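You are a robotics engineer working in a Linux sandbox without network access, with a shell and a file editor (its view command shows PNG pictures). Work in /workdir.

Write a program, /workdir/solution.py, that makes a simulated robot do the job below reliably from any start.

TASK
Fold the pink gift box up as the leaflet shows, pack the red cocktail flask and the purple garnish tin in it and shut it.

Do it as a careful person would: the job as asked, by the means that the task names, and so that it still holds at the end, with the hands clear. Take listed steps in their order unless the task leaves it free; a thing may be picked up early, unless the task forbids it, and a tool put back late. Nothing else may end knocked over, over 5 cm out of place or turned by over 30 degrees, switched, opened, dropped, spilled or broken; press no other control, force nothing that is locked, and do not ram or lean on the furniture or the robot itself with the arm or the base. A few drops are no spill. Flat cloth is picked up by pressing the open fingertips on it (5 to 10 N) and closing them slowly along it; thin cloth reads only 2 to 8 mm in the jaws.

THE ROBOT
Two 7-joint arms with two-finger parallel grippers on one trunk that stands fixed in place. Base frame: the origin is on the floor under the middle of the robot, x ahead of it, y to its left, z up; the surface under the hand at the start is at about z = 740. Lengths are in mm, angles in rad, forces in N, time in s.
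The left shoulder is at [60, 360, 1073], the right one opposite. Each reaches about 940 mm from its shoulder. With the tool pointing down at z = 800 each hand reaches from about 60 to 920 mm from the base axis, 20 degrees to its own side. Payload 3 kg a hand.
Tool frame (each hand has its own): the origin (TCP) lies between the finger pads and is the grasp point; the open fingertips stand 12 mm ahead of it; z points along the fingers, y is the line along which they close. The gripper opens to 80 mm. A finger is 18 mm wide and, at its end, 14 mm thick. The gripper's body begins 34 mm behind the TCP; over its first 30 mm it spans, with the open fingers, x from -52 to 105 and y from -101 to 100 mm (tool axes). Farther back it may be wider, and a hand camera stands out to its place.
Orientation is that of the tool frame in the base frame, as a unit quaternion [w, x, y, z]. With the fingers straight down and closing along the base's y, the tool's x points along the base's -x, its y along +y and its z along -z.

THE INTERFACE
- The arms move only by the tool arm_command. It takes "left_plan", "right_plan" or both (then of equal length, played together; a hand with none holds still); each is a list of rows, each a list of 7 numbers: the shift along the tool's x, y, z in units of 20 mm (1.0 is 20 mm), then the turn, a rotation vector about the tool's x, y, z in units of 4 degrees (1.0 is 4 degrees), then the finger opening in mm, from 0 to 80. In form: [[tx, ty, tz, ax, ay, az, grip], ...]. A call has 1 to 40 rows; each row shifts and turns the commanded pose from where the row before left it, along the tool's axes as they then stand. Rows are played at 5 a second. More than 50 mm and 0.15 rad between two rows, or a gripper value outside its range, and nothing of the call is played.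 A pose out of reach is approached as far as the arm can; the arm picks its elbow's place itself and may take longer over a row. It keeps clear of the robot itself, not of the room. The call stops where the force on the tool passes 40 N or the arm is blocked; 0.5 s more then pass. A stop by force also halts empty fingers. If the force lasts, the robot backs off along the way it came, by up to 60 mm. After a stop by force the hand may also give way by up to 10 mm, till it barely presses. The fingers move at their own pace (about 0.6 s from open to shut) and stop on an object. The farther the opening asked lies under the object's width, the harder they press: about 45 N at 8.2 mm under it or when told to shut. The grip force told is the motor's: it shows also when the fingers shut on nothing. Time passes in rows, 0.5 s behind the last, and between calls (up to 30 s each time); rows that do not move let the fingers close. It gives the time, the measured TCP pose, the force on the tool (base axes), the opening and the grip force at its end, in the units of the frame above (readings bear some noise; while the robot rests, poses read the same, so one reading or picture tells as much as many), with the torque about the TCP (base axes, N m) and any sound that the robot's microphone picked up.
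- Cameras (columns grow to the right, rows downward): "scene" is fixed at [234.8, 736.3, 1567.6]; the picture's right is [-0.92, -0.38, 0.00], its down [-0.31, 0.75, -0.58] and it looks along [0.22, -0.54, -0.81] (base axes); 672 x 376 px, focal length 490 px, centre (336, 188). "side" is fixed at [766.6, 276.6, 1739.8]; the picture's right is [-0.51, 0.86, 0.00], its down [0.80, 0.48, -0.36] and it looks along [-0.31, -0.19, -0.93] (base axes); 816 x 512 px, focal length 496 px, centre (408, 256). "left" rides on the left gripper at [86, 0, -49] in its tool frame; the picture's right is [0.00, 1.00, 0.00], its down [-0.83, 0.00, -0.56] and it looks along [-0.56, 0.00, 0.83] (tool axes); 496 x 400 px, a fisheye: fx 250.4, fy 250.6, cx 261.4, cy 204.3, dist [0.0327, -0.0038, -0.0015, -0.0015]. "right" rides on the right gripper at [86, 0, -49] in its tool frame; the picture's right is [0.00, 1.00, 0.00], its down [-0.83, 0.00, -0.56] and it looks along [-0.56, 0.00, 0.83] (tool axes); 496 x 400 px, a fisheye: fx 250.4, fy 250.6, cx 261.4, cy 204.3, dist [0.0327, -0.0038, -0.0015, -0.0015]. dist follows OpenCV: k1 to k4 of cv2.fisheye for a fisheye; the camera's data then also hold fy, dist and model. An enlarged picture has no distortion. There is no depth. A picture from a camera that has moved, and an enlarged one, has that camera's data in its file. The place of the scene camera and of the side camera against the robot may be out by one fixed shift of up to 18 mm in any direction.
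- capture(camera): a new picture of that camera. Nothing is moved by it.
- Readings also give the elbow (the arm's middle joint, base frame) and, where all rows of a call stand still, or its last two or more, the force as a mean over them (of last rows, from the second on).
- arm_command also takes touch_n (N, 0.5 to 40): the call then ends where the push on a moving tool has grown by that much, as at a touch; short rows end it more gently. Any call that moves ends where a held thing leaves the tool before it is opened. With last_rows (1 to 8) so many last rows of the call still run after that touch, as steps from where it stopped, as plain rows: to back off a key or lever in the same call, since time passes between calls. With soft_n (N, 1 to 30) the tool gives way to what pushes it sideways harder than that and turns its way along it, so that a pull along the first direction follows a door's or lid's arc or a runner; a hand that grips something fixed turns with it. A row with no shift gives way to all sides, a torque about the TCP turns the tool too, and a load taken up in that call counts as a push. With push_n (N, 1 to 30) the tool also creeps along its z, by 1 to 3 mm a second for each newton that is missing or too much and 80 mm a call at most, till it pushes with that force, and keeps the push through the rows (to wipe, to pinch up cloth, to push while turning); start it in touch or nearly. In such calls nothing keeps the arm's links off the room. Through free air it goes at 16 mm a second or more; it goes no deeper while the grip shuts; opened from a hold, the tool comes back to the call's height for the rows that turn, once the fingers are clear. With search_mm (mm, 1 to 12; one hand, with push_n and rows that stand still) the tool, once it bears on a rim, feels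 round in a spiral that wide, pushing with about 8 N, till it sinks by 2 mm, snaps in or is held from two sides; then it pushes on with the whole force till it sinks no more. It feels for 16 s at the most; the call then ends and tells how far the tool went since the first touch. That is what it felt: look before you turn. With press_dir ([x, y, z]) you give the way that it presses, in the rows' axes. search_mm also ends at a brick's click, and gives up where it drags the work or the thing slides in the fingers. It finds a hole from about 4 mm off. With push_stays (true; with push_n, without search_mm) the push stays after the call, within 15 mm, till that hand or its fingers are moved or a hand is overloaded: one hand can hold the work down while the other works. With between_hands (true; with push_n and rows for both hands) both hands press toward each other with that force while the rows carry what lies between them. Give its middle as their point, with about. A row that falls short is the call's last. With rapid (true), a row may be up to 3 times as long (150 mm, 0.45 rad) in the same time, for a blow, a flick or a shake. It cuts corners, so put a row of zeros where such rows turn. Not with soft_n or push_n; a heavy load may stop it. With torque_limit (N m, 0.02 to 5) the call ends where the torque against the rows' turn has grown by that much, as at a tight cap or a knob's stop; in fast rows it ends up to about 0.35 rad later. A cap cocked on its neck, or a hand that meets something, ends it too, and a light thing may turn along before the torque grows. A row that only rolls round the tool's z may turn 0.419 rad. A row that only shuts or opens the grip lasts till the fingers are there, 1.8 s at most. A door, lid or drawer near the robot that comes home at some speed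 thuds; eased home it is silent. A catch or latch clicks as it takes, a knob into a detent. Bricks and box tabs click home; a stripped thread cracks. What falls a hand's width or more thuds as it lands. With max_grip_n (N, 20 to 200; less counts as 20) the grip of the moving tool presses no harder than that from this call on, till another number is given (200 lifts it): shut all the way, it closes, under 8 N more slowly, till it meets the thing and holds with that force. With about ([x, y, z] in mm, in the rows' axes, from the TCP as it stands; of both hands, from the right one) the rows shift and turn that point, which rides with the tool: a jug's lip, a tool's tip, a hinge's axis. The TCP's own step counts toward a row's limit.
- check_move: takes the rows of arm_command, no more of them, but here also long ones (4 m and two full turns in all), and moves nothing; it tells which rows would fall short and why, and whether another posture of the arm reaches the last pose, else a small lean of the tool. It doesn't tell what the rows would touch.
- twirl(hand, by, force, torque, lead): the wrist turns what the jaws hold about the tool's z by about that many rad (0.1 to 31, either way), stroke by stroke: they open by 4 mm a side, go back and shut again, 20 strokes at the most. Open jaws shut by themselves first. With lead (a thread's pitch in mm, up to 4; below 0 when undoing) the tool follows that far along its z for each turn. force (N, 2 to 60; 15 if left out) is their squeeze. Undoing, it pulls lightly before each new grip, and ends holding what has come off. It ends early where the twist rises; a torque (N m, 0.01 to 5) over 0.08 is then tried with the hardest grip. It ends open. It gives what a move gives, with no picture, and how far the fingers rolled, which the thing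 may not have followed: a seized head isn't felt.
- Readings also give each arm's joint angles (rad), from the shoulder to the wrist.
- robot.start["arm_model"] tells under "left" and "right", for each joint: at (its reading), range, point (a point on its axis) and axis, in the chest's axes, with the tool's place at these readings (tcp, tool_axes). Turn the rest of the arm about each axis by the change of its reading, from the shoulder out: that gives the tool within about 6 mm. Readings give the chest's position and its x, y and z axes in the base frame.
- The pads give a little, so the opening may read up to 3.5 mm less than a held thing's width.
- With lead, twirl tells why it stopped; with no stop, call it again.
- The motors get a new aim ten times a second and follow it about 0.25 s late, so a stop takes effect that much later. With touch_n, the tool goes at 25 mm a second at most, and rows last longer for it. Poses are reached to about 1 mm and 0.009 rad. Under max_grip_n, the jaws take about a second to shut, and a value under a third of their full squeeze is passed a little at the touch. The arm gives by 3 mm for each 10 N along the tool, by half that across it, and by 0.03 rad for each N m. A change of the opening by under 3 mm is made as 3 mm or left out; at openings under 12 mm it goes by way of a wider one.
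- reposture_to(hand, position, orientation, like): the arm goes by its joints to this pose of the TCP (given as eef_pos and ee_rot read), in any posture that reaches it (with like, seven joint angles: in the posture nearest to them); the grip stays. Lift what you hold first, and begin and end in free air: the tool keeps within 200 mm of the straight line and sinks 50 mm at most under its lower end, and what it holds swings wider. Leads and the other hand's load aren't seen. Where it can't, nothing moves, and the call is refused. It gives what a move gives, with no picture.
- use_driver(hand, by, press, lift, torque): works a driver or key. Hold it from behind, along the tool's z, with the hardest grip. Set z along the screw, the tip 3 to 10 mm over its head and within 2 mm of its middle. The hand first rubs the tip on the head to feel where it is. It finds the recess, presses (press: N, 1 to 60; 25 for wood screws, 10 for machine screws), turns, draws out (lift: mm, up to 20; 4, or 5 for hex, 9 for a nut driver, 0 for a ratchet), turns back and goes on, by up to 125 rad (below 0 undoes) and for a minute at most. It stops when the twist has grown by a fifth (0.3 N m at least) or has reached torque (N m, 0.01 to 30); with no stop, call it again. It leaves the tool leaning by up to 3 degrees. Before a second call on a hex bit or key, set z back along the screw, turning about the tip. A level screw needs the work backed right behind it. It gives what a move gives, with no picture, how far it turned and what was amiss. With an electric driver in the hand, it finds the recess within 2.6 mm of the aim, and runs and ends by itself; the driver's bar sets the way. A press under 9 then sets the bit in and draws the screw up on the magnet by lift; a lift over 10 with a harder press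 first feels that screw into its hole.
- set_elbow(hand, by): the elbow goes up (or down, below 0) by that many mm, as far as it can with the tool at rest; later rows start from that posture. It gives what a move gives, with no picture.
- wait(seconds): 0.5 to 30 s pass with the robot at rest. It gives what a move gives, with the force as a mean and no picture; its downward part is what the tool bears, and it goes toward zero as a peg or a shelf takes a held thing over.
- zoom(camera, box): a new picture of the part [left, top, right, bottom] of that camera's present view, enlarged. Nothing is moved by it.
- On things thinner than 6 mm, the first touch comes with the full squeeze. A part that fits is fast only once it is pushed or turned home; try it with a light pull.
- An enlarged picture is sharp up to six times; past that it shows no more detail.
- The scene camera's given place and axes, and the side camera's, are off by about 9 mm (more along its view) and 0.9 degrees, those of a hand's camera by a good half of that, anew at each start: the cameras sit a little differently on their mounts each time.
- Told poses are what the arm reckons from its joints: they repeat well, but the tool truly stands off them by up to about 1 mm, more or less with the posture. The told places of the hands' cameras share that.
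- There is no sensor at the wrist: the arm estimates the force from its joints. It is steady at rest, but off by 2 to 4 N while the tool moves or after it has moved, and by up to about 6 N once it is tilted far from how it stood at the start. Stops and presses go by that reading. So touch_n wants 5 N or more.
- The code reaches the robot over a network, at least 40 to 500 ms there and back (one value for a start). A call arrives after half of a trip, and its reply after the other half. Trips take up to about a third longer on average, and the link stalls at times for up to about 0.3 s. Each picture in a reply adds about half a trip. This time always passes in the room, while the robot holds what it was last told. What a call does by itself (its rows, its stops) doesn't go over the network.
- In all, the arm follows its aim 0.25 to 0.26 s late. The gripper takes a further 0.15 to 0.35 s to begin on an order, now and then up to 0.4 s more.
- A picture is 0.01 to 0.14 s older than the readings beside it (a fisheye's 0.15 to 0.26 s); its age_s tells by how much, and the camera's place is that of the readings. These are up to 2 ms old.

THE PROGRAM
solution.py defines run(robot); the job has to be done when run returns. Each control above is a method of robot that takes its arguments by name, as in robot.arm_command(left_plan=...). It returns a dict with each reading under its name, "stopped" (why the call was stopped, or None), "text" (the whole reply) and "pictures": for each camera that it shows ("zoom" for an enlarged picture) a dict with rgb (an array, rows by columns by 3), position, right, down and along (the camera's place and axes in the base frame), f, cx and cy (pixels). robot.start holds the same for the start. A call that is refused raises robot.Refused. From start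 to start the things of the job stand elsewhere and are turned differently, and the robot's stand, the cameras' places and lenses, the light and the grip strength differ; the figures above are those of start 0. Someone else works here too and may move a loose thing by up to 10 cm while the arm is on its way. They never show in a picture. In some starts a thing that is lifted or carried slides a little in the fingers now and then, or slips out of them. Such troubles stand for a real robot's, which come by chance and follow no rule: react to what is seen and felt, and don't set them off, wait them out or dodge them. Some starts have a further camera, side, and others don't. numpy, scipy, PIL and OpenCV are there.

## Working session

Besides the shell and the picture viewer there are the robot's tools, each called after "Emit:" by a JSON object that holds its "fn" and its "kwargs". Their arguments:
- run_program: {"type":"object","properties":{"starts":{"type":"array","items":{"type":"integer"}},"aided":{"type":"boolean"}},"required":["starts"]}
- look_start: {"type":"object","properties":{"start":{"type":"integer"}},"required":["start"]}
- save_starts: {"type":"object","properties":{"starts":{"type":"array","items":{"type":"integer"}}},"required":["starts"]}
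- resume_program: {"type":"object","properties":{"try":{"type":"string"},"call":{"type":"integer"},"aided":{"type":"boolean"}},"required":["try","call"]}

Start 0 reads:
clock: 0.0
left_eef_pos: [461.2, 335.9, 1056.1]
left_ee_rot: [0.0, 0.0, 1.0, 0.0]
left_ft_force: [0.0, 0.0, 0.0]
left_moment: [0.0, 0.0, 0.0]
left_gripper_width: 80.0
left_finger_force: 0.0
left_joint angles: [0.04, -0.428, 0.019, 2.552, 0.01, 1.018, 0.052]
left_elbow: [4.0, 361.0, 1394.9]
right_eef_pos: [506.1, -89.6, 988.5]
right_ee_rot: [0.0, 0.001, 1.0, 0.0]
right_ft_force: [0.0, 0.0, 0.0]
right_moment: [0.0, 0.0, 0.0]
right_gripper_width: 80.0
right_finger_force: 0.1
right_joint angles: [0.471, 0.026, 0.075, 2.265, -0.003, 0.85, 0.548]
right_elbow: [138.0, -314.1, 1387.1]
chest position: [-0.0, 0.1, 1073.1]
chest axes: [[1.0, -0.0002, 0.0], [0.0002, 1.0, 0.0], [0.0, 0.0, 1.0]]
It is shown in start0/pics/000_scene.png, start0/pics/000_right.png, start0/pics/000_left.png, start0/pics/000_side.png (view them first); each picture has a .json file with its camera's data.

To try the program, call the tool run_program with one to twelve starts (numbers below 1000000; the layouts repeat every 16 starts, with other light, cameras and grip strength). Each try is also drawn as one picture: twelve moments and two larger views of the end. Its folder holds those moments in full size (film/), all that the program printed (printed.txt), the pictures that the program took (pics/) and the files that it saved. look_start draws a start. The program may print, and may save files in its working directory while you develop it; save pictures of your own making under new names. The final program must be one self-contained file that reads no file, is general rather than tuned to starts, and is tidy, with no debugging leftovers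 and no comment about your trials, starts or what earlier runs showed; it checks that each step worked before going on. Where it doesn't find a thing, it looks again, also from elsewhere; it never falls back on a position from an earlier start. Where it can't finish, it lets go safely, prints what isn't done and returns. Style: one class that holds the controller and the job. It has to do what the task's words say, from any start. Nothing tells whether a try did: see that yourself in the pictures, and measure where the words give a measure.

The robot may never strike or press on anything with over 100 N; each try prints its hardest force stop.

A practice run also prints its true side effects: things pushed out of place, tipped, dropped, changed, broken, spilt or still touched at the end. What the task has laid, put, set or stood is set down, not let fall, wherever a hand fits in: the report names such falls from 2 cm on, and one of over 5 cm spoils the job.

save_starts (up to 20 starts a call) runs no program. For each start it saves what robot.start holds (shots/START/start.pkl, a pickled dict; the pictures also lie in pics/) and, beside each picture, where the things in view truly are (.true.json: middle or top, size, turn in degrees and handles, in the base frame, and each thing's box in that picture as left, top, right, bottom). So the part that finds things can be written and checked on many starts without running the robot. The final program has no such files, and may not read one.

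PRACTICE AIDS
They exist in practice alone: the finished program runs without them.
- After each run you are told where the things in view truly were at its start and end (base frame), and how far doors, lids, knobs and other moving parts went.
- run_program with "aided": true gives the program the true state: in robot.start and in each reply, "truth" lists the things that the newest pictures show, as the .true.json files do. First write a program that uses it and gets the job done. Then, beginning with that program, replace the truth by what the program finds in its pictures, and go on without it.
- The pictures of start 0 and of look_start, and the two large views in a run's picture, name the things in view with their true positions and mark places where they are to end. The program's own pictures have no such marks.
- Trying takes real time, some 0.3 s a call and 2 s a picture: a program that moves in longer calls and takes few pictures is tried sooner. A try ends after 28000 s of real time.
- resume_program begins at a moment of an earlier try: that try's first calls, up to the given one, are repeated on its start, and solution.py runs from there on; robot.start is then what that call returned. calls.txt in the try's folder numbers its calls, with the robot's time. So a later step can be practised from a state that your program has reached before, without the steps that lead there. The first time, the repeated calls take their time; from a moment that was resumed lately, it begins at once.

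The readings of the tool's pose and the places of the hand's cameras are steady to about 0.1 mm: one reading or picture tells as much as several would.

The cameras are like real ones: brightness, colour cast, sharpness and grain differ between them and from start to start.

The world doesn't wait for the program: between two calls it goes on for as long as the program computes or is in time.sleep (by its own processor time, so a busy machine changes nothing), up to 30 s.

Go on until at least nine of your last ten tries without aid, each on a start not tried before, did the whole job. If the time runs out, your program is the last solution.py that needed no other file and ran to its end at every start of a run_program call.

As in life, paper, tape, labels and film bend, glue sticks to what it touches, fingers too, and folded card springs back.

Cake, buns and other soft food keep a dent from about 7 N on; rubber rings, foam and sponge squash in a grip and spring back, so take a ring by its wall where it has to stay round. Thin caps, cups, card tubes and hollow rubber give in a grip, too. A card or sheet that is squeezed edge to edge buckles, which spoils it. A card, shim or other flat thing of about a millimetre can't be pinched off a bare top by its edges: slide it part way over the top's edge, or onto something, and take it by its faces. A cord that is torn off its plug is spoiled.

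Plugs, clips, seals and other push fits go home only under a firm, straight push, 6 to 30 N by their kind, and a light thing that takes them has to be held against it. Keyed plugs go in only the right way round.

```bash
cd /workdir; ls -laR . | head -50; for f in start0/pics/*.json; do echo $f; cat $f; echo; done; nproc; free -g; python3 -c "import cv2, scipy, numpy; print(cv2.__version__, scipy.__version__, numpy.__version__)"
```

```text
.:
total 16
drwxr-xr-x  4 agent agent 4096 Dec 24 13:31 .
drwxr-xr-x 22 root  root  4096 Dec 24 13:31 ..
drwxr-xr-x  2 agent agent 4096 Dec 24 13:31 pics
drwxr-xr-x  3 agent agent 4096 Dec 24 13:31 start0

./pics:
total 8
drwxr-xr-x 2 agent agent 4096 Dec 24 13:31 .
drwxr-xr-x 4 agent agent 4096 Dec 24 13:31 ..

./start0:
total 12
drwxr-xr-x 3 agent agent 4096 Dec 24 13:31 .
drwxr-xr-x 4 agent agent 4096 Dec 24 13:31 ..
drwxr-xr-x 2 agent agent 4096 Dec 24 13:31 pics

./start0/pics:
total 1576
drwxr-xr-x 2 agent agent   4096 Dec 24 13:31 .
drwxr-xr-x 3 agent agent   4096 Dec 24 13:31 ..
-rw-r--r-- 1 agent agent    273 Jan  1  1970 000_left.json
-rw-r--r-- 1 agent agent 278420 Jan  1  1970 000_left.png
-rw-r--r-- 1 agent agent    272 Jan  1  1970 000_right.json
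-rw-r--r-- 1 agent agent 310844 Jan  1  1970 000_right.png
-rw-r--r-- 1 agent agent    197 Jan  1  1970 000_scene.json
-rw-r--r-- 1 agent agent 389276 Jan  1  1970 000_scene.png
-rw-r--r-- 1 agent agent    195 Jan  1  1970 000_side.json
-rw-r--r-- 1 agent agent 603795 Jan  1  1970 000_side.png
start0/pics/000_left.json
{"position": [375.0, 337.1, 1104.2], "right": [0.0006, 1.0, -0.0001], "down": [0.8273, -0.0005, 0.5618], "along": [0.5618, -0.0004, -0.8273], "f": 250.4, "cx": 261.4, "cy": 204.3, "fy": 250.6, "dist": [0.0327, -0.0038, -0.0015, -0.0015], "model": "fisheye", "age_s": 0.171}
start0/pics/000_right.json
{"position": [420.1, -88.6, 1037.9], "right": [0.0021, 1.0, 0.0004], "down": [0.8267, -0.0019, 0.5627], "along": [0.5627, -0.0009, -0.8267], "f": 250.4, "cx": 261.4, "cy": 204.3, "fy": 250.6, "dist": [0.0327, -0.0038, -0.0015, -0.0015], "model": "fisheye", "age_s": 0.224}
start0/pics/000_scene.json
{"position": [234.8, 736.3, 1567.6], "right": [-0.9248, -0.3804, 0.0], "down": [-0.3099, 0.7535, -0.5799], "along": [0.2206, -0.5363, -0.8147], "f": 489.6, "cx": 336.0, "cy": 188.0, "age_s": 0.014}
start0/pics/000_side.json
{"position": [766.6, 276.6, 1739.8], "right": [-0.5144, 0.8575, 0.0], "down": [0.7998, 0.4798, -0.3607], "along": [-0.3093, -0.1855, -0.9327], "f": 495.6, "cx": 408.0, "cy": 256.0, "age_s": 0.02}
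2
               total        used        free      shared  buff/cache   available
Mem:               3           0           3           0           0           3
Swap:              0           0           0
4.12.0 1.16.1 2.3.5
```

View /workdir/start0/pics/000_scene.png

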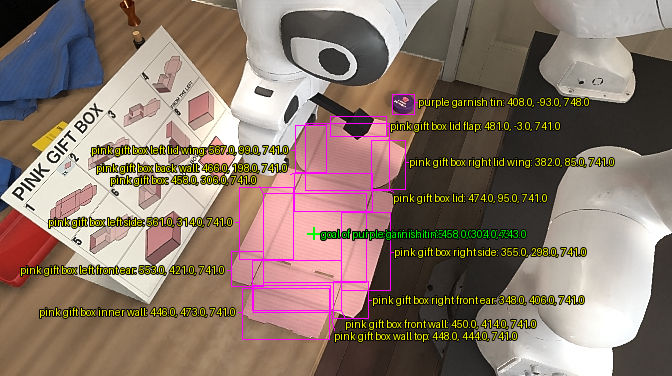

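View /workdir/start0/pics/000_side.png

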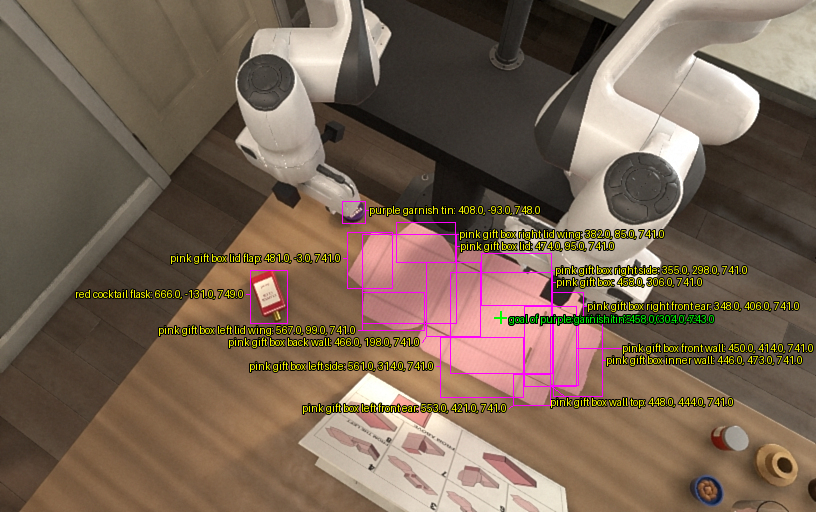

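View /workdir/start0/pics/000_left.png

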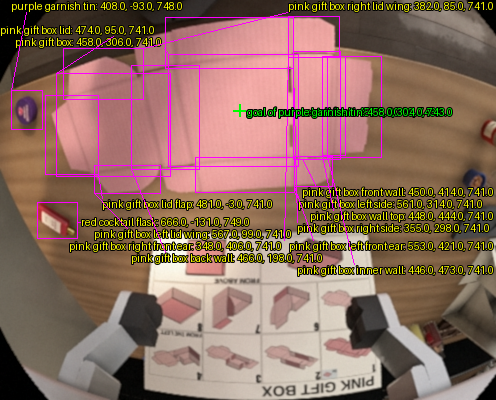

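View /workdir/start0/pics/000_right.png

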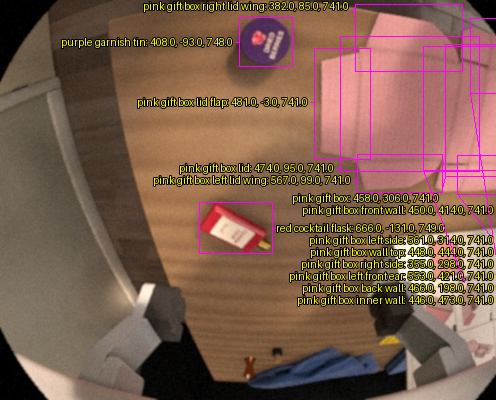

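Emit:
{"fn": "save_starts", "kwargs": {"starts": [0,1,2,3,4,5,6,7,8,9,10,11,12,13,14,15]}}

```text
shots/0: start.pkl, pics/000_scene.true.json, pics/000_right.true.json, pics/000_left.true.json, pics/000_side.true.json
shots/1: start.pkl, pics/000_scene.true.json, pics/000_right.true.json, pics/000_left.true.json, pics/000_side.true.json
shots/2: start.pkl, pics/000_scene.true.json, pics/000_right.true.json, pics/000_left.true.json, pics/000_side.true.json
shots/3: start.pkl, pics/000_scene.true.json, pics/000_right.true.json, pics/000_left.true.json, pics/000_side.true.json
shots/4: start.pkl, pics/000_scene.true.json, pics/000_right.true.json, pics/000_left.true.json, pics/000_side.true.json
shots/5: start.pkl, pics/000_scene.true.json, pics/000_right.true.json, pics/000_left.true.json, pics/000_side.true.json
shots/6: start.pkl, pics/000_scene.true.json, pics/000_right.true.json, pics/000_left.true.json, pics/000_side.true.json
shots/7: start.pkl, pics/000_scene.true.json, pics/000_right.true.json, pics/000_left.true.json, pics/000_side.true.json
shots/8: start.pkl, pics/000_scene.true.json, pics/000_right.true.json, pics/000_left.true.json, pics/000_side.true.json
shots/9: start.pkl, pics/000_scene.true.json, pics/000_right.true.json, pics/000_left.true.json, pics/000_side.true.json
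shots/10: start.pkl, pics/000_scene.true.json, pics/000_right.true.json, pics/000_left.true.json, pics/000_side.true.json
shots/11: start.pkl, pics/000_scene.true.json, pics/000_right.true.json, pics/000_left.true.json, pics/000_side.true.json
shots/12: start.pkl, pics/000_scene.true.json, pics/000_right.true.json, pics/000_left.true.json, pics/000_side.true.json
shots/13: start.pkl, pics/000_scene.true.json, pics/000_right.true.json, pics/000_left.true.json, pics/000_side.true.json
shots/14: start.pkl, pics/000_scene.true.json, pics/000_right.true.json, pics/000_left.true.json, pics/000_side.true.json
shots/15: start.pkl, pics/000_scene.true.json, pics/000_right.true.json, pics/000_left.true.json, pics/000_side.true.json
```

```bash
cd /workdir; ls -R shots/0 shots/1; cat shots/0/pics/000_side.true.json; python3 -c "
import pickle
d=pickle.load(open('shots/0/start.pkl','rb'))
for k,v in d.items():
    if k=='pictures':
        for c,p in v.items(): print(c,{a:(b if a!='rgb' else b.shape) for a,b in p.items()})
    else: print(k,repr(v))
"
```

```text
shots/0:
pics
start.pkl

shots/0/pics:
000_left.json
000_left.png
000_left.true.json
000_right.json
000_right.png
000_right.true.json
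000_scene.json
000_scene.png
000_scene.true.json
000_side.json
000_side.png
000_side.true.json

shots/1:
pics
start.pkl

shots/1/pics:
000_left.json
000_left.png
000_left.true.json
000_right.json
000_right.png
000_right.true.json
000_scene.json
000_scene.png
000_scene.true.json
000_side.json
000_side.png
000_side.true.json
{"time_s": 0.0, "things": [{"name": "pink gift box", "centre": [458.0, 306.0, 741.0], "size": [153.0, 163.0, 3.0], "yaw": -176.0, "tilt": 0, "foot_top_z": [740.0, 743.0], "box": [450, 272, 552, 373]}, {"name": "red cocktail flask", "centre": [666.0, -131.0, 749.0], "size": [52.0, 110.0, 18.0], "yaw": -35.0, "tilt": 0, "foot_top_z": [740.0, 758.0], "box": [250, 270, 287, 323]}, {"name": "pink gift box inside", "top": [458.0, 304.0, 743.0], "size": [126.0, 126.0], "yaw": -176.0}, {"name": "purple garnish tin", "centre": [408.0, -93.0, 748.0], "size": [52.0, 52.0, 17.0], "yaw": 162.0, "tilt": 0, "foot_top_z": [740.0, 757.0], "box": [342, 201, 365, 223]}, {"name": "pink gift box lid flap", "centre": [481.0, -3.0, 741.0], "handles": [[483.0, -18.0, 741.0]], "moves": "turns", "axis": [-1.0, -0.07, 0.0], "pivot": [480.0, 19.0, 741.0], "now": 0.0, "shut_open": [90.0, 0.0], "box": [347, 232, 392, 288]}, {"name": "pink gift box lid", "centre": [474.0, 95.0, 741.0], "moves": "turns", "axis": [-1.0, -0.07, 0.0], "pivot": [468.0, 172.0, 741.0], "now": 0.0, "shut_open": [90.0, 0.0], "box": [362, 234, 456, 323]}, {"name": "pink gift box left lid wing", "centre": [567.0, 99.0, 741.0], "handles": [[584.0, 88.0, 741.0]], "moves": "turns", "axis": [0.07, -1.0, 0.0], "pivot": [546.0, 101.0, 741.0], "now": 0.0, "shut_open": [90.0, 0.0], "box": [362, 292, 424, 330]}, {"name": "pink gift box front wall", "centre": [450.0, 414.0, 741.0], "moves": "turns", "axis": [1.0, 0.07,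 0.0], "pivot": [452.0, 387.0, 741.0], "now": -0.0, "shut_open": [90.0, 0.0], "box": [524, 306, 576, 386]}, {"name": "pink gift box right lid wing", "centre": [382.0, 85.0, 741.0], "handles": [[367.0, 71.0, 741.0]], "moves": "turns", "axis": [-0.07, 1.0, 0.0], "pivot": [402.0, 90.0, 741.0], "now": 0.0, "shut_open": [90.0, 0.0], "box": [396, 222, 455, 262]}, {"name": "pink gift box left side", "centre": [561.0, 314.0, 741.0], "moves": "turns", "axis": [0.07, -1.0, 0.0], "pivot": [535.0, 312.0, 741.0], "now": -0.0, "shut_open": [90.0, 0.0], "box": [440, 337, 523, 397]}, {"name": "pink gift box wall top", "centre": [448.0, 444.0, 741.0], "moves": "turns", "axis": [1.0, 0.07, 0.0], "pivot": [448.0, 440.0, 741.0], "now": -0.0, "shut_open": [90.0, 0.0], "box": [550, 319, 578, 385]}, {"name": "pink gift box right side", "centre": [355.0, 298.0, 741.0], "moves": "turns", "axis": [-0.07, 1.0, 0.0], "pivot": [382.0, 300.0, 741.0], "now": -0.0, "shut_open": [90.0, 0.0], "box": [481, 253, 551, 305]}, {"name": "pink gift box left front ear", "centre": [553.0, 421.0, 741.0], "handles": [[541.0, 443.0, 741.0]], "moves": "turns", "axis": [1.0, 0.07, 0.0], "pivot": [556.0, 392.0, 741.0], "now": -0.0, "shut_open": [90.0, 0.0], "box": [513, 374, 550, 405]}, {"name": "pink gift box right front ear", "centre": [348.0, 406.0, 741.0], "handles": [[350.0, 429.0, 741.0]], "moves": "turns", "axis": [1.0, 0.07, 0.0], "pivot": [349.0, 376.0, 741.0], "now": -0.0, "shut_open": [90.0, 0.0], "box": [551, 292, 583, 317]}, {"name": "pink gift box back wall", "centre": [466.0, 198.0, 741.0], "moves": "turns", "axis": [-1.0, -0.07, 0.0], "pivot": [464.0, 225.0, 741.0], "now": -0.0, "shut_open": [90.0, 0.0], "box": [426, 262, 480, 336]}, {"name": "pink gift box inner wall", "centre": [446.0, 473.0, 741.0],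 "handles": [[445.0, 491.0, 741.0]], "moves": "turns", "axis": [1.0, 0.07, 0.0], "pivot": [448.0, 447.0, 741.0], "now": -0.0, "shut_open": [90.0, 0.0], "box": [553, 320, 602, 396]}]}stopped None
text 'clock: 0.0\nleft_eef_pos: [461.2, 335.9, 1056.1]\nleft_ee_rot: [0.0, 0.0, 1.0, 0.0]\nleft_ft_force: [0.0, 0.0, 0.0]\nleft_moment: [0.0, 0.0, 0.0]\nleft_gripper_width: 80.0\nleft_finger_force: 0.0\nleft_joint angles: [0.04, -0.428, 0.019, 2.552, 0.01, 1.018, 0.052]\nleft_elbow: [4.0, 361.0, 1394.9]\nright_eef_pos: [506.1, -89.6, 988.5]\nright_ee_rot: [0.0, 0.001, 1.0, 0.0]\nright_ft_force: [0.0, 0.0, 0.0]\nright_moment: [0.0, 0.0, 0.0]\nright_gripper_width: 80.0\nright_finger_force: 0.1\nright_joint angles: [0.471, 0.026, 0.075, 2.265, -0.003, 0.85, 0.548]\nright_elbow: [138.0, -314.1, 1387.1]\nchest position: [-0.0, 0.1, 1073.1]\nchest axes: [[1.0, -0.0002, 0.0], [0.0002, 1.0, 0.0], [0.0, 0.0, 1.0]]'
clock 0.0
left_eef_pos [461.2, 335.9, 1056.1]
left_ee_rot [0.0, 0.0, 1.0, 0.0]
left_ft_force [0.0, 0.0, 0.0]
left_moment [0.0, 0.0, 0.0]
left_gripper_width 80.0
left_finger_force 0.0
left_joint angles [0.04, -0.428, 0.019, 2.552, 0.01, 1.018, 0.052]
left_elbow [4.0, 361.0, 1394.9]
right_eef_pos [506.1, -89.6, 988.5]
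right_ee_rot [0.0, 0.001, 1.0, 0.0]
right_ft_force [0.0, 0.0, 0.0]
right_moment [0.0, 0.0, 0.0]
right_gripper_width 80.0
right_finger_force 0.1
right_joint angles [0.471, 0.026, 0.075, 2.265, -0.003, 0.85, 0.548]
right_elbow [138.0, -314.1, 1387.1]
chest position [-0.0, 0.1, 1073.1]
chest axes [[1.0, -0.0002, 0.0], [0.0002, 1.0, 0.0], [0.0, 0.0, 1.0]]
scene {'position': array([ 234.8,  736.3, 1567.6]), 'right': array([-0.9248, -0.3804,  0.    ]), 'down': array([-0.3099,  0.7535, -0.5799]), 'along': array([ 0.2206, -0.5363, -0.8147]), 'f': 489.6, 'cx': 336.0, 'cy': 188.0, 'age_s': 0.014, 'rgb': (376, 672, 3)}
right {'position': array([ 420.1,  -88.6, 1037.9]), 'right': array([2.1e-03, 1.0e+00, 4.0e-04]), 'down': array([ 0.8267, -0.0019,  0.5627]), 'along': array([ 0.5627, -0.0009, -0.8267]), 'f': 250.4, 'cx': 261.4, 'cy': 204.3, 'fy': 250.6, 'dist': array([ 0.0327, -0.0038, -0.0015, -0.0015]), 'model': 'fisheye', 'age_s': 0.224, 'rgb': (400, 496, 3)}
left {'position': array([ 375. ,  337.1, 1104.2]), 'right': array([ 6.e-04,  1.e+00, -1.e-04]), 'down': array([ 8.273e-01, -5.000e-04,  5.618e-01]), 'along': array([ 5.618e-01, -4.000e-04, -8.273e-01]), 'f': 250.4, 'cx': 261.4, 'cy': 204.3, 'fy': 250.6, 'dist': array([ 0.0327, -0.0038, -0.0015, -0.0015]), 'model': 'fisheye', 'age_s': 0.171, 'rgb': (400, 496, 3)}
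side {'position': array([ 766.6,  276.6, 1739.8]), 'right': array([-0.5144,  0.8575,  0.    ]), 'down': array([ 0.7998,  0.4798, -0.3607]), 'along': array([-0.3093, -0.1855, -0.9327]), 'f': 495.6, 'cx': 408.0, 'cy': 256.0, 'age_s': 0.02, 'rgb': (512, 816, 3)}
arm_model {'left': {'at': [0.03962, -0.42761, 0.01902, 2.55185, 0.00977, 1.01805, 0.05166], 'range': [[-2.86234, 2.86234], [-1.72788, 1.72788], [-2.86234, 2.86234], [0.10472, 3.03687], [-2.86234, 2.86234], [-0.57596, 3.12414], [-3.64774, 2.07694]], 'point': [[60.0, 360.0, 0.0], [60.0, 360.0, 0.0], [-71.0, 365.2, 287.5], [4.0, 360.6, 321.8], [373.5, 340.7, 190.1], [373.5, 340.7, 190.1], [461.3, 336.1, 83.1]], 'axis': [[0.0, 0.0, -1.0], [0.0395, 0.9992, 0.0], [0.4144, -0.0164, -0.9099], [0.0568, 0.9984, 0.0079], [-0.8496, 0.0442, 0.5256], [0.0517, 0.9987, -0.0004], [0.0007, 0.0004, 1.0]], 'slides': [False, False, False, False, False, False, False], 'tcp': [461.2, 336.0, -16.9], 'tool_axes': [[-1.0, 0.0, 0.0007], [0.0, 1.0, -0.0004], [-0.0007, -0.0004, -1.0]]}, 'right': {'at': [0.47037, 0.02601, 0.0747, 2.26491, -0.00297, 0.8505, 0.54838], 'range': [[-2.86234, 2.86234], [-1.72788, 1.72788], [-2.86234, 2.86234], [0.10472, 3.03687], [-2.86234, 2.86234], [-0.57596, 3.12414], [-3.64774, 2.07694]], 'point': [[60.0, -360.0, 0.0], [60.0, -360.0, 0.0], [67.3, -356.3, 315.9], [137.8, -313.5, 313.8], [431.0, -135.3, 122.6], [431.0, -135.3, 122.6], [506.2, -89.5, 15.6]], 'axis': [[0.0, 0.0, 1.0], [-0.4533, 0.8914, 0.0], [0.0232, 0.0118, 0.9997], [-0.5186, 0.855, 0.0019], [0.6421, 0.391, -0.6594], [-0.5203, 0.854, -0.0003], [0.0003, -0.0001, -1.0]], 'slides': [False, False, False, False, False, False, False], 'tcp': [506.2, -89.5, -84.4], 'tool_axes': [[-1.0, 0.0013, -0.0003], [0.0013, 1.0, -0.0001], [0.0003, -0.0001, -1.0]]}}
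```

```bash
cd /workdir; mkdir -p dev; cat > dev/mont.py <<'E'
import pickle,cv2,numpy as np,json,glob
for cam in ['scene','left','right','side']:
    ims=[]
    for s in range(16):
        d=pickle.load(open(f'shots/{s}/start.pkl','rb'))
        if cam in d['pictures']:
            im=d['pictures'][cam]['rgb'][:,:,::-1].copy()
        else: im=np.zeros((400,496,3),np.uint8)
        im=cv2.resize(im,(496,int(496*im.shape[0]/im.shape[1])))
        im=cv2.resize(im,(496,400 if cam in('left','right') else 300))
        cv2.putText(im,str(s),(5,25),0,1,(0,255,255),2)
        ims.append(im)
    cv2.imwrite(f'dev/m_{cam}.png',np.vstack([np.hstack(ims[i*4:i*4+4]) for i in range(4)]))
for s in range(16):
    d=pickle.load(open(f'shots/{s}/start.pkl','rb'))
    T={}
    for f in glob.glob(f'shots/{s}/pics/*.true.json'):
        for t in json.load(open(f))['things']: T[t['name']]=t
    print(s,d['left_eef_pos'],d['right_eef_pos'],d['left_ee_rot'],d['right_ee_rot'],d['chest position'],{k:v['rgb'].shape for k,v in d['pictures'].items()})
    for n,t in T.items():
        if 'size' in t: print('   ',n,t.get('centre',t.get('top')),t['size'],t['yaw'],t.get('foot_top_z'))
E
python3 dev/mont.py
```

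```text
0 [461.2, 335.9, 1056.1] [506.1, -89.6, 988.5] [0.0, 0.0, 1.0, 0.0] [0.0, 0.001, 1.0, 0.0] [-0.0, 0.1, 1073.1] {'scene': (376, 672, 3), 'right': (400, 496, 3), 'left': (400, 496, 3), 'side': (512, 816, 3)}
    pink gift box [458.0, 306.0, 741.0] [153.0, 163.0, 3.0] -176.0 [740.0, 743.0]
    red cocktail flask [666.0, -131.0, 749.0] [52.0, 110.0, 18.0] -35.0 [740.0, 758.0]
    pink gift box inside [458.0, 304.0, 743.0] [126.0, 126.0] -176.0 None
    purple garnish tin [408.0, -93.0, 748.0] [52.0, 52.0, 17.0] 162.0 [740.0, 757.0]
1 [560.1, 377.1, 1063.1] [576.8, -149.9, 1061.7] [0.0, 0.0, 1.0, 0.0] [0.0, 0.0, 1.0, 0.0] [-0.1, -0.0, 1073.1] {'scene': (376, 672, 3), 'right': (400, 496, 3), 'left': (400, 496, 3), 'side': (512, 816, 3)}
    pink gift box [545.0, 201.0, 741.0] [153.0, 163.0, 3.0] -163.0 [740.0, 743.0]
    red cocktail flask [483.0, -146.0, 749.0] [52.0, 110.0, 18.0] 141.0 [740.0, 758.0]
    pink gift box inside [546.0, 199.0, 743.0] [126.0, 126.0] -163.0 None
    purple garnish tin [730.0, -186.0, 748.0] [52.0, 52.0, 17.0] -81.0 [740.0, 757.0]
    leaflet [840.0, 371.0, 873.0] [420.0, 193.0, 265.0] -88.0 [740.0, 1005.0]
2 [581.2, 250.3, 985.3] [509.2, -203.6, 1035.0] [0.0, 0.0, 1.0, 0.0] [0.0, 0.0, 1.0, 0.0] [-0.0, 0.0, 1073.2] {'scene': (376, 672, 3), 'right': (400, 496, 3), 'left': (400, 496, 3), 'side': (512, 816, 3)}
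    pink gift box [555.0, 152.0, 741.0] [153.0, 163.0, 3.0] -167.0 [740.0, 743.0]
    red cocktail flask [618.0, -227.0, 749.0] [52.0, 110.0, 18.0] -91.0 [740.0, 758.0]
    pink gift box inside [555.0, 150.0, 743.0] [126.0, 126.0] -167.0 None
    purple garnish tin [445.0, -122.0, 748.0] [52.0, 52.0, 17.0] -172.0 [740.0, 757.0]
    leaflet [824.0, 393.0, 873.0] [420.0, 193.0, 265.0] -81.0 [740.0, 1005.0]
3 [479.6, 330.3, 1019.4] [422.0, -572.5, 994.9] [0.0, 0.0, 1.0, 0.0] [0.0, 0.0, 1.0, 0.0] [0.1, -0.0, 1073.0] {'scene': (376, 672, 3), 'right': (400, 496, 3), 'left': (400, 496, 3), 'side': (512, 816, 3)}
    pink gift box [649.0, 300.0, 741.0] [153.0, 163.0, 3.0] 17.0 [740.0, 743.0]
    red cocktail flask [631.0, -22.0, 749.0] [52.0, 110.0, 18.0] 77.0 [740.0, 758.0]
    pink gift box inside [649.0, 301.0, 743.0] [126.0, 126.0] 17.0 None
    purple garnish tin [865.0, 46.0, 748.0] [52.0, 52.0, 17.0] 150.0 [740.0, 757.0]
4 [684.1, 135.3, 1072.7] [575.4, -357.4, 1021.3] [0.0, 0.0, 1.0, 0.0] [0.0, -0.001, 1.0, 0.0] [0.1, -0.0, 1073.0] {'scene': (376, 672, 3), 'right': (400, 496, 3), 'left': (400, 496, 3), 'side': (512, 816, 3)}
    pink gift box [671.0, 89.0, 741.0] [153.0, 163.0, 3.0] -160.0 [740.0, 743.0]
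    red cocktail flask [585.0, -340.0, 749.0] [52.0, 110.0, 18.0] -5.0 [740.0, 758.0]
    pink gift box inside [671.0, 87.0, 743.0] [126.0, 126.0] -160.0 None
    purple garnish tin [791.0, -290.0, 748.0] [52.0, 52.0, 17.0] 149.0 [740.0, 757.0]
5 [604.9, 138.4, 1076.5] [476.3, -284.8, 981.7] [0.001, 0.001, 1.0, 0.0] [0.0, 0.0, 1.0, 0.0] [-0.0, 0.2, 1072.9] {'scene': (376, 672, 3), 'right': (400, 496, 3), 'left': (400, 496, 3), 'side': (512, 816, 3)}
    pink gift box [588.0, 75.0, 741.0] [153.0, 163.0, 3.0] 172.0 [740.0, 743.0]
    red cocktail flask [637.0, -339.0, 749.0] [52.0, 110.0, 18.0] 161.0 [740.0, 758.0]
    pink gift box inside [588.0, 73.0, 743.0] [126.0, 126.0] 172.0 None
    purple garnish tin [532.0, -333.0, 748.0] [52.0, 52.0, 17.0] -108.0 [740.0, 757.0]
6 [555.3, 290.7, 1013.1] [617.5, -108.4, 1045.2] [0.0, 0.0, 1.0, 0.0] [0.0, 0.0, 1.0, 0.0] [-0.1, 0.0, 1073.0] {'scene': (376, 672, 3), 'right': (400, 496, 3), 'left': (400, 496, 3), 'side': (512, 816, 3)}
    pink gift box [531.0, 234.0, 741.0] [153.0, 163.0, 3.0] 163.0 [740.0, 743.0]
    red cocktail flask [584.0, -161.0, 749.0] [52.0, 110.0, 18.0] 16.0 [740.0, 758.0]
    pink gift box inside [531.0, 232.0, 743.0] [126.0, 126.0] 163.0 None
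    purple garnish tin [465.0, -153.0, 748.0] [52.0, 52.0, 17.0] -42.0 [740.0, 757.0]
7 [551.2, 260.3, 986.4] [540.3, -174.2, 990.4] [0.0, 0.0, 1.0, 0.0] [0.0, 0.0, 1.0, 0.0] [0.1, -0.0, 1072.9] {'scene': (376, 672, 3), 'right': (400, 496, 3), 'left': (400, 496, 3), 'side': (512, 816, 3)}
    pink gift box [638.0, 234.0, 741.0] [153.0, 163.0, 3.0] 161.0 [740.0, 743.0]
    red cocktail flask [784.0, -68.0, 749.0] [52.0, 110.0, 18.0] -30.0 [740.0, 758.0]
    pink gift box inside [638.0, 232.0, 743.0] [126.0, 126.0] 161.0 None
    purple garnish tin [594.0, -173.0, 748.0] [52.0, 52.0, 17.0] -81.0 [740.0, 757.0]
8 [589.8, 233.3, 1013.7] [646.6, -186.6, 1058.9] [0.0, 0.001, 1.0, 0.0] [0.0, 0.0, 1.0, 0.0] [-0.0, -0.0, 1072.9] {'scene': (376, 672, 3), 'right': (400, 496, 3), 'left': (400, 496, 3), 'side': (512, 816, 3)}
    pink gift box [571.0, 160.0, 741.0] [153.0, 163.0, 3.0] -150.0 [740.0, 743.0]
    red cocktail flask [535.0, -191.0, 749.0] [52.0, 110.0, 18.0] -138.0 [740.0, 758.0]
    pink gift box inside [572.0, 158.0, 743.0] [126.0, 126.0] -150.0 None
    purple garnish tin [853.0, -189.0, 748.0] [52.0, 52.0, 17.0] 52.0 [740.0, 757.0]
    leaflet [824.0, 422.0, 873.0] [420.0, 193.0, 265.0] -82.0 [740.0, 1005.0]
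9 [527.0, 142.2, 973.9] [459.7, -251.7, 998.2] [0.0, 0.0, 1.0, 0.0] [0.0, 0.001, 1.0, 0.0] [0.0, -0.1, 1073.2] {'scene': (376, 672, 3), 'right': (400, 496, 3), 'left': (400, 496, 3), 'side': (512, 816, 3)}
    pink gift box [596.0, 134.0, 741.0] [153.0, 163.0, 3.0] 168.0 [740.0, 743.0]
    red cocktail flask [683.0, -238.0, 749.0] [52.0, 110.0, 18.0] 111.0 [740.0, 758.0]
    pink gift box inside [596.0, 132.0, 743.0] [126.0, 126.0] 168.0 None
    purple garnish tin [574.0, -295.0, 748.0] [52.0, 52.0, 17.0] -170.0 [740.0, 757.0]
10 [533.4, 255.0, 1011.1] [601.0, -220.1, 1048.1] [0.0, 0.0, 1.0, 0.0] [0.0, 0.0, 1.0, 0.0] [-0.1, -0.1, 1072.9] {'scene': (376, 672, 3), 'right': (400, 496, 3), 'left': (400, 496, 3), 'side': (512, 816, 3)}
    pink gift box [651.0, 149.0, 741.0] [153.0, 163.0, 3.0] -165.0 [740.0, 743.0]
    red cocktail flask [637.0, -246.0, 749.0] [52.0, 110.0, 18.0] -106.0 [740.0, 758.0]
    pink gift box inside [651.0, 147.0, 743.0] [126.0, 126.0] -165.0 None
    purple garnish tin [806.0, -267.0, 748.0] [52.0, 52.0, 17.0] 112.0 [740.0, 757.0]
11 [636.8, 167.7, 987.5] [417.0, -306.9, 1031.9] [0.0, 0.0, 1.0, 0.0] [0.0, 0.0, 1.0, 0.0] [0.0, 0.1, 1073.0] {'scene': (376, 672, 3), 'right': (400, 496, 3), 'left': (400, 496, 3), 'side': (512, 816, 3)}
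    pink gift box [550.0, 108.0, 741.0] [153.0, 163.0, 3.0] -167.0 [740.0, 743.0]
    red cocktail flask [515.0, -356.0, 749.0] [52.0, 110.0, 18.0] -43.0 [740.0, 758.0]
    pink gift box inside [551.0, 107.0, 743.0] [126.0, 126.0] -167.0 None
    purple garnish tin [734.0, -229.0, 748.0] [52.0, 52.0, 17.0] 35.0 [740.0, 757.0]
    leaflet [845.0, 341.0, 873.0] [420.0, 193.0, 265.0] -90.0 [740.0, 1005.0]
12 [538.5, 103.8, 985.6] [494.8, -319.9, 1074.1] [0.0, 0.0, 1.0, 0.0] [0.0, 0.0, 1.0, 0.0] [0.0, -0.0, 1073.1] {'scene': (376, 672, 3), 'right': (400, 496, 3), 'left': (400, 496, 3), 'side': (512, 816, 3)}
    pink gift box [540.0, 20.0, 741.0] [153.0, 163.0, 3.0] -161.0 [740.0, 743.0]
    red cocktail flask [736.0, -340.0, 749.0] [52.0, 110.0, 18.0] 154.0 [740.0, 758.0]
    pink gift box inside [541.0, 18.0, 743.0] [126.0, 126.0] -161.0 None
    purple garnish tin [437.0, -267.0, 748.0] [52.0, 52.0, 17.0] 166.0 [740.0, 757.0]
    leaflet [781.0, 319.0, 873.0] [420.0, 193.0, 265.0] -86.0 [740.0, 1005.0]
13 [519.1, 243.8, 1072.2] [520.9, -185.6, 1029.1] [0.0, 0.0, 1.0, 0.0] [0.0, 0.0, 1.0, 0.0] [-0.0, -0.1, 1073.2] {'scene': (376, 672, 3), 'right': (400, 496, 3), 'left': (400, 496, 3), 'side': (512, 816, 3)}
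    pink gift box [521.0, 226.0, 741.0] [153.0, 163.0, 3.0] 153.0 [740.0, 743.0]
    red cocktail flask [493.0, -211.0, 749.0] [52.0, 110.0, 18.0] -21.0 [740.0, 758.0]
    pink gift box inside [520.0, 224.0, 743.0] [126.0, 126.0] 153.0 None
    purple garnish tin [743.0, -183.0, 748.0] [52.0, 52.0, 17.0] -46.0 [740.0, 757.0]
14 [655.6, 204.0, 1037.7] [499.0, -305.4, 1067.0] [0.0, 0.0, 1.0, 0.0] [-0.001, 0.0, 1.0, 0.0] [-0.0, -0.1, 1073.0] {'scene': (376, 672, 3), 'right': (400, 496, 3), 'left': (400, 496, 3), 'side': (512, 816, 3)}
    pink gift box [606.0, 106.0, 741.0] [153.0, 163.0, 3.0] 161.0 [740.0, 743.0]
    red cocktail flask [597.0, -326.0, 749.0] [52.0, 110.0, 18.0] 54.0 [740.0, 758.0]
    pink gift box inside [606.0, 105.0, 743.0] [126.0, 126.0] 161.0 None
    purple garnish tin [832.0, -370.0, 748.0] [52.0, 52.0, 17.0] 38.0 [740.0, 757.0]
    leaflet [864.0, 209.0, 873.0] [420.0, 193.0, 265.0] -85.0 [740.0, 1005.0]
15 [661.5, 167.4, 1018.8] [566.3, -305.7, 1041.3] [0.0, 0.0, 1.0, 0.0] [0.001, 0.0, 1.0, -0.002] [0.2, -0.0, 1072.9] {'scene': (376, 672, 3), 'right': (400, 496, 3), 'left': (400, 496, 3), 'side': (512, 816, 3)}
    pink gift box [686.0, 156.0, 741.0] [153.0, 163.0, 3.0] 12.0 [740.0, 743.0]
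    red cocktail flask [829.0, -237.0, 749.0] [52.0, 110.0, 18.0] 148.0 [740.0, 758.0]
    pink gift box inside [686.0, 158.0, 743.0] [126.0, 126.0] 12.0 None
    purple garnish tin [604.0, -243.0, 748.0] [52.0, 52.0, 17.0] -164.0 [740.0, 757.0]
```

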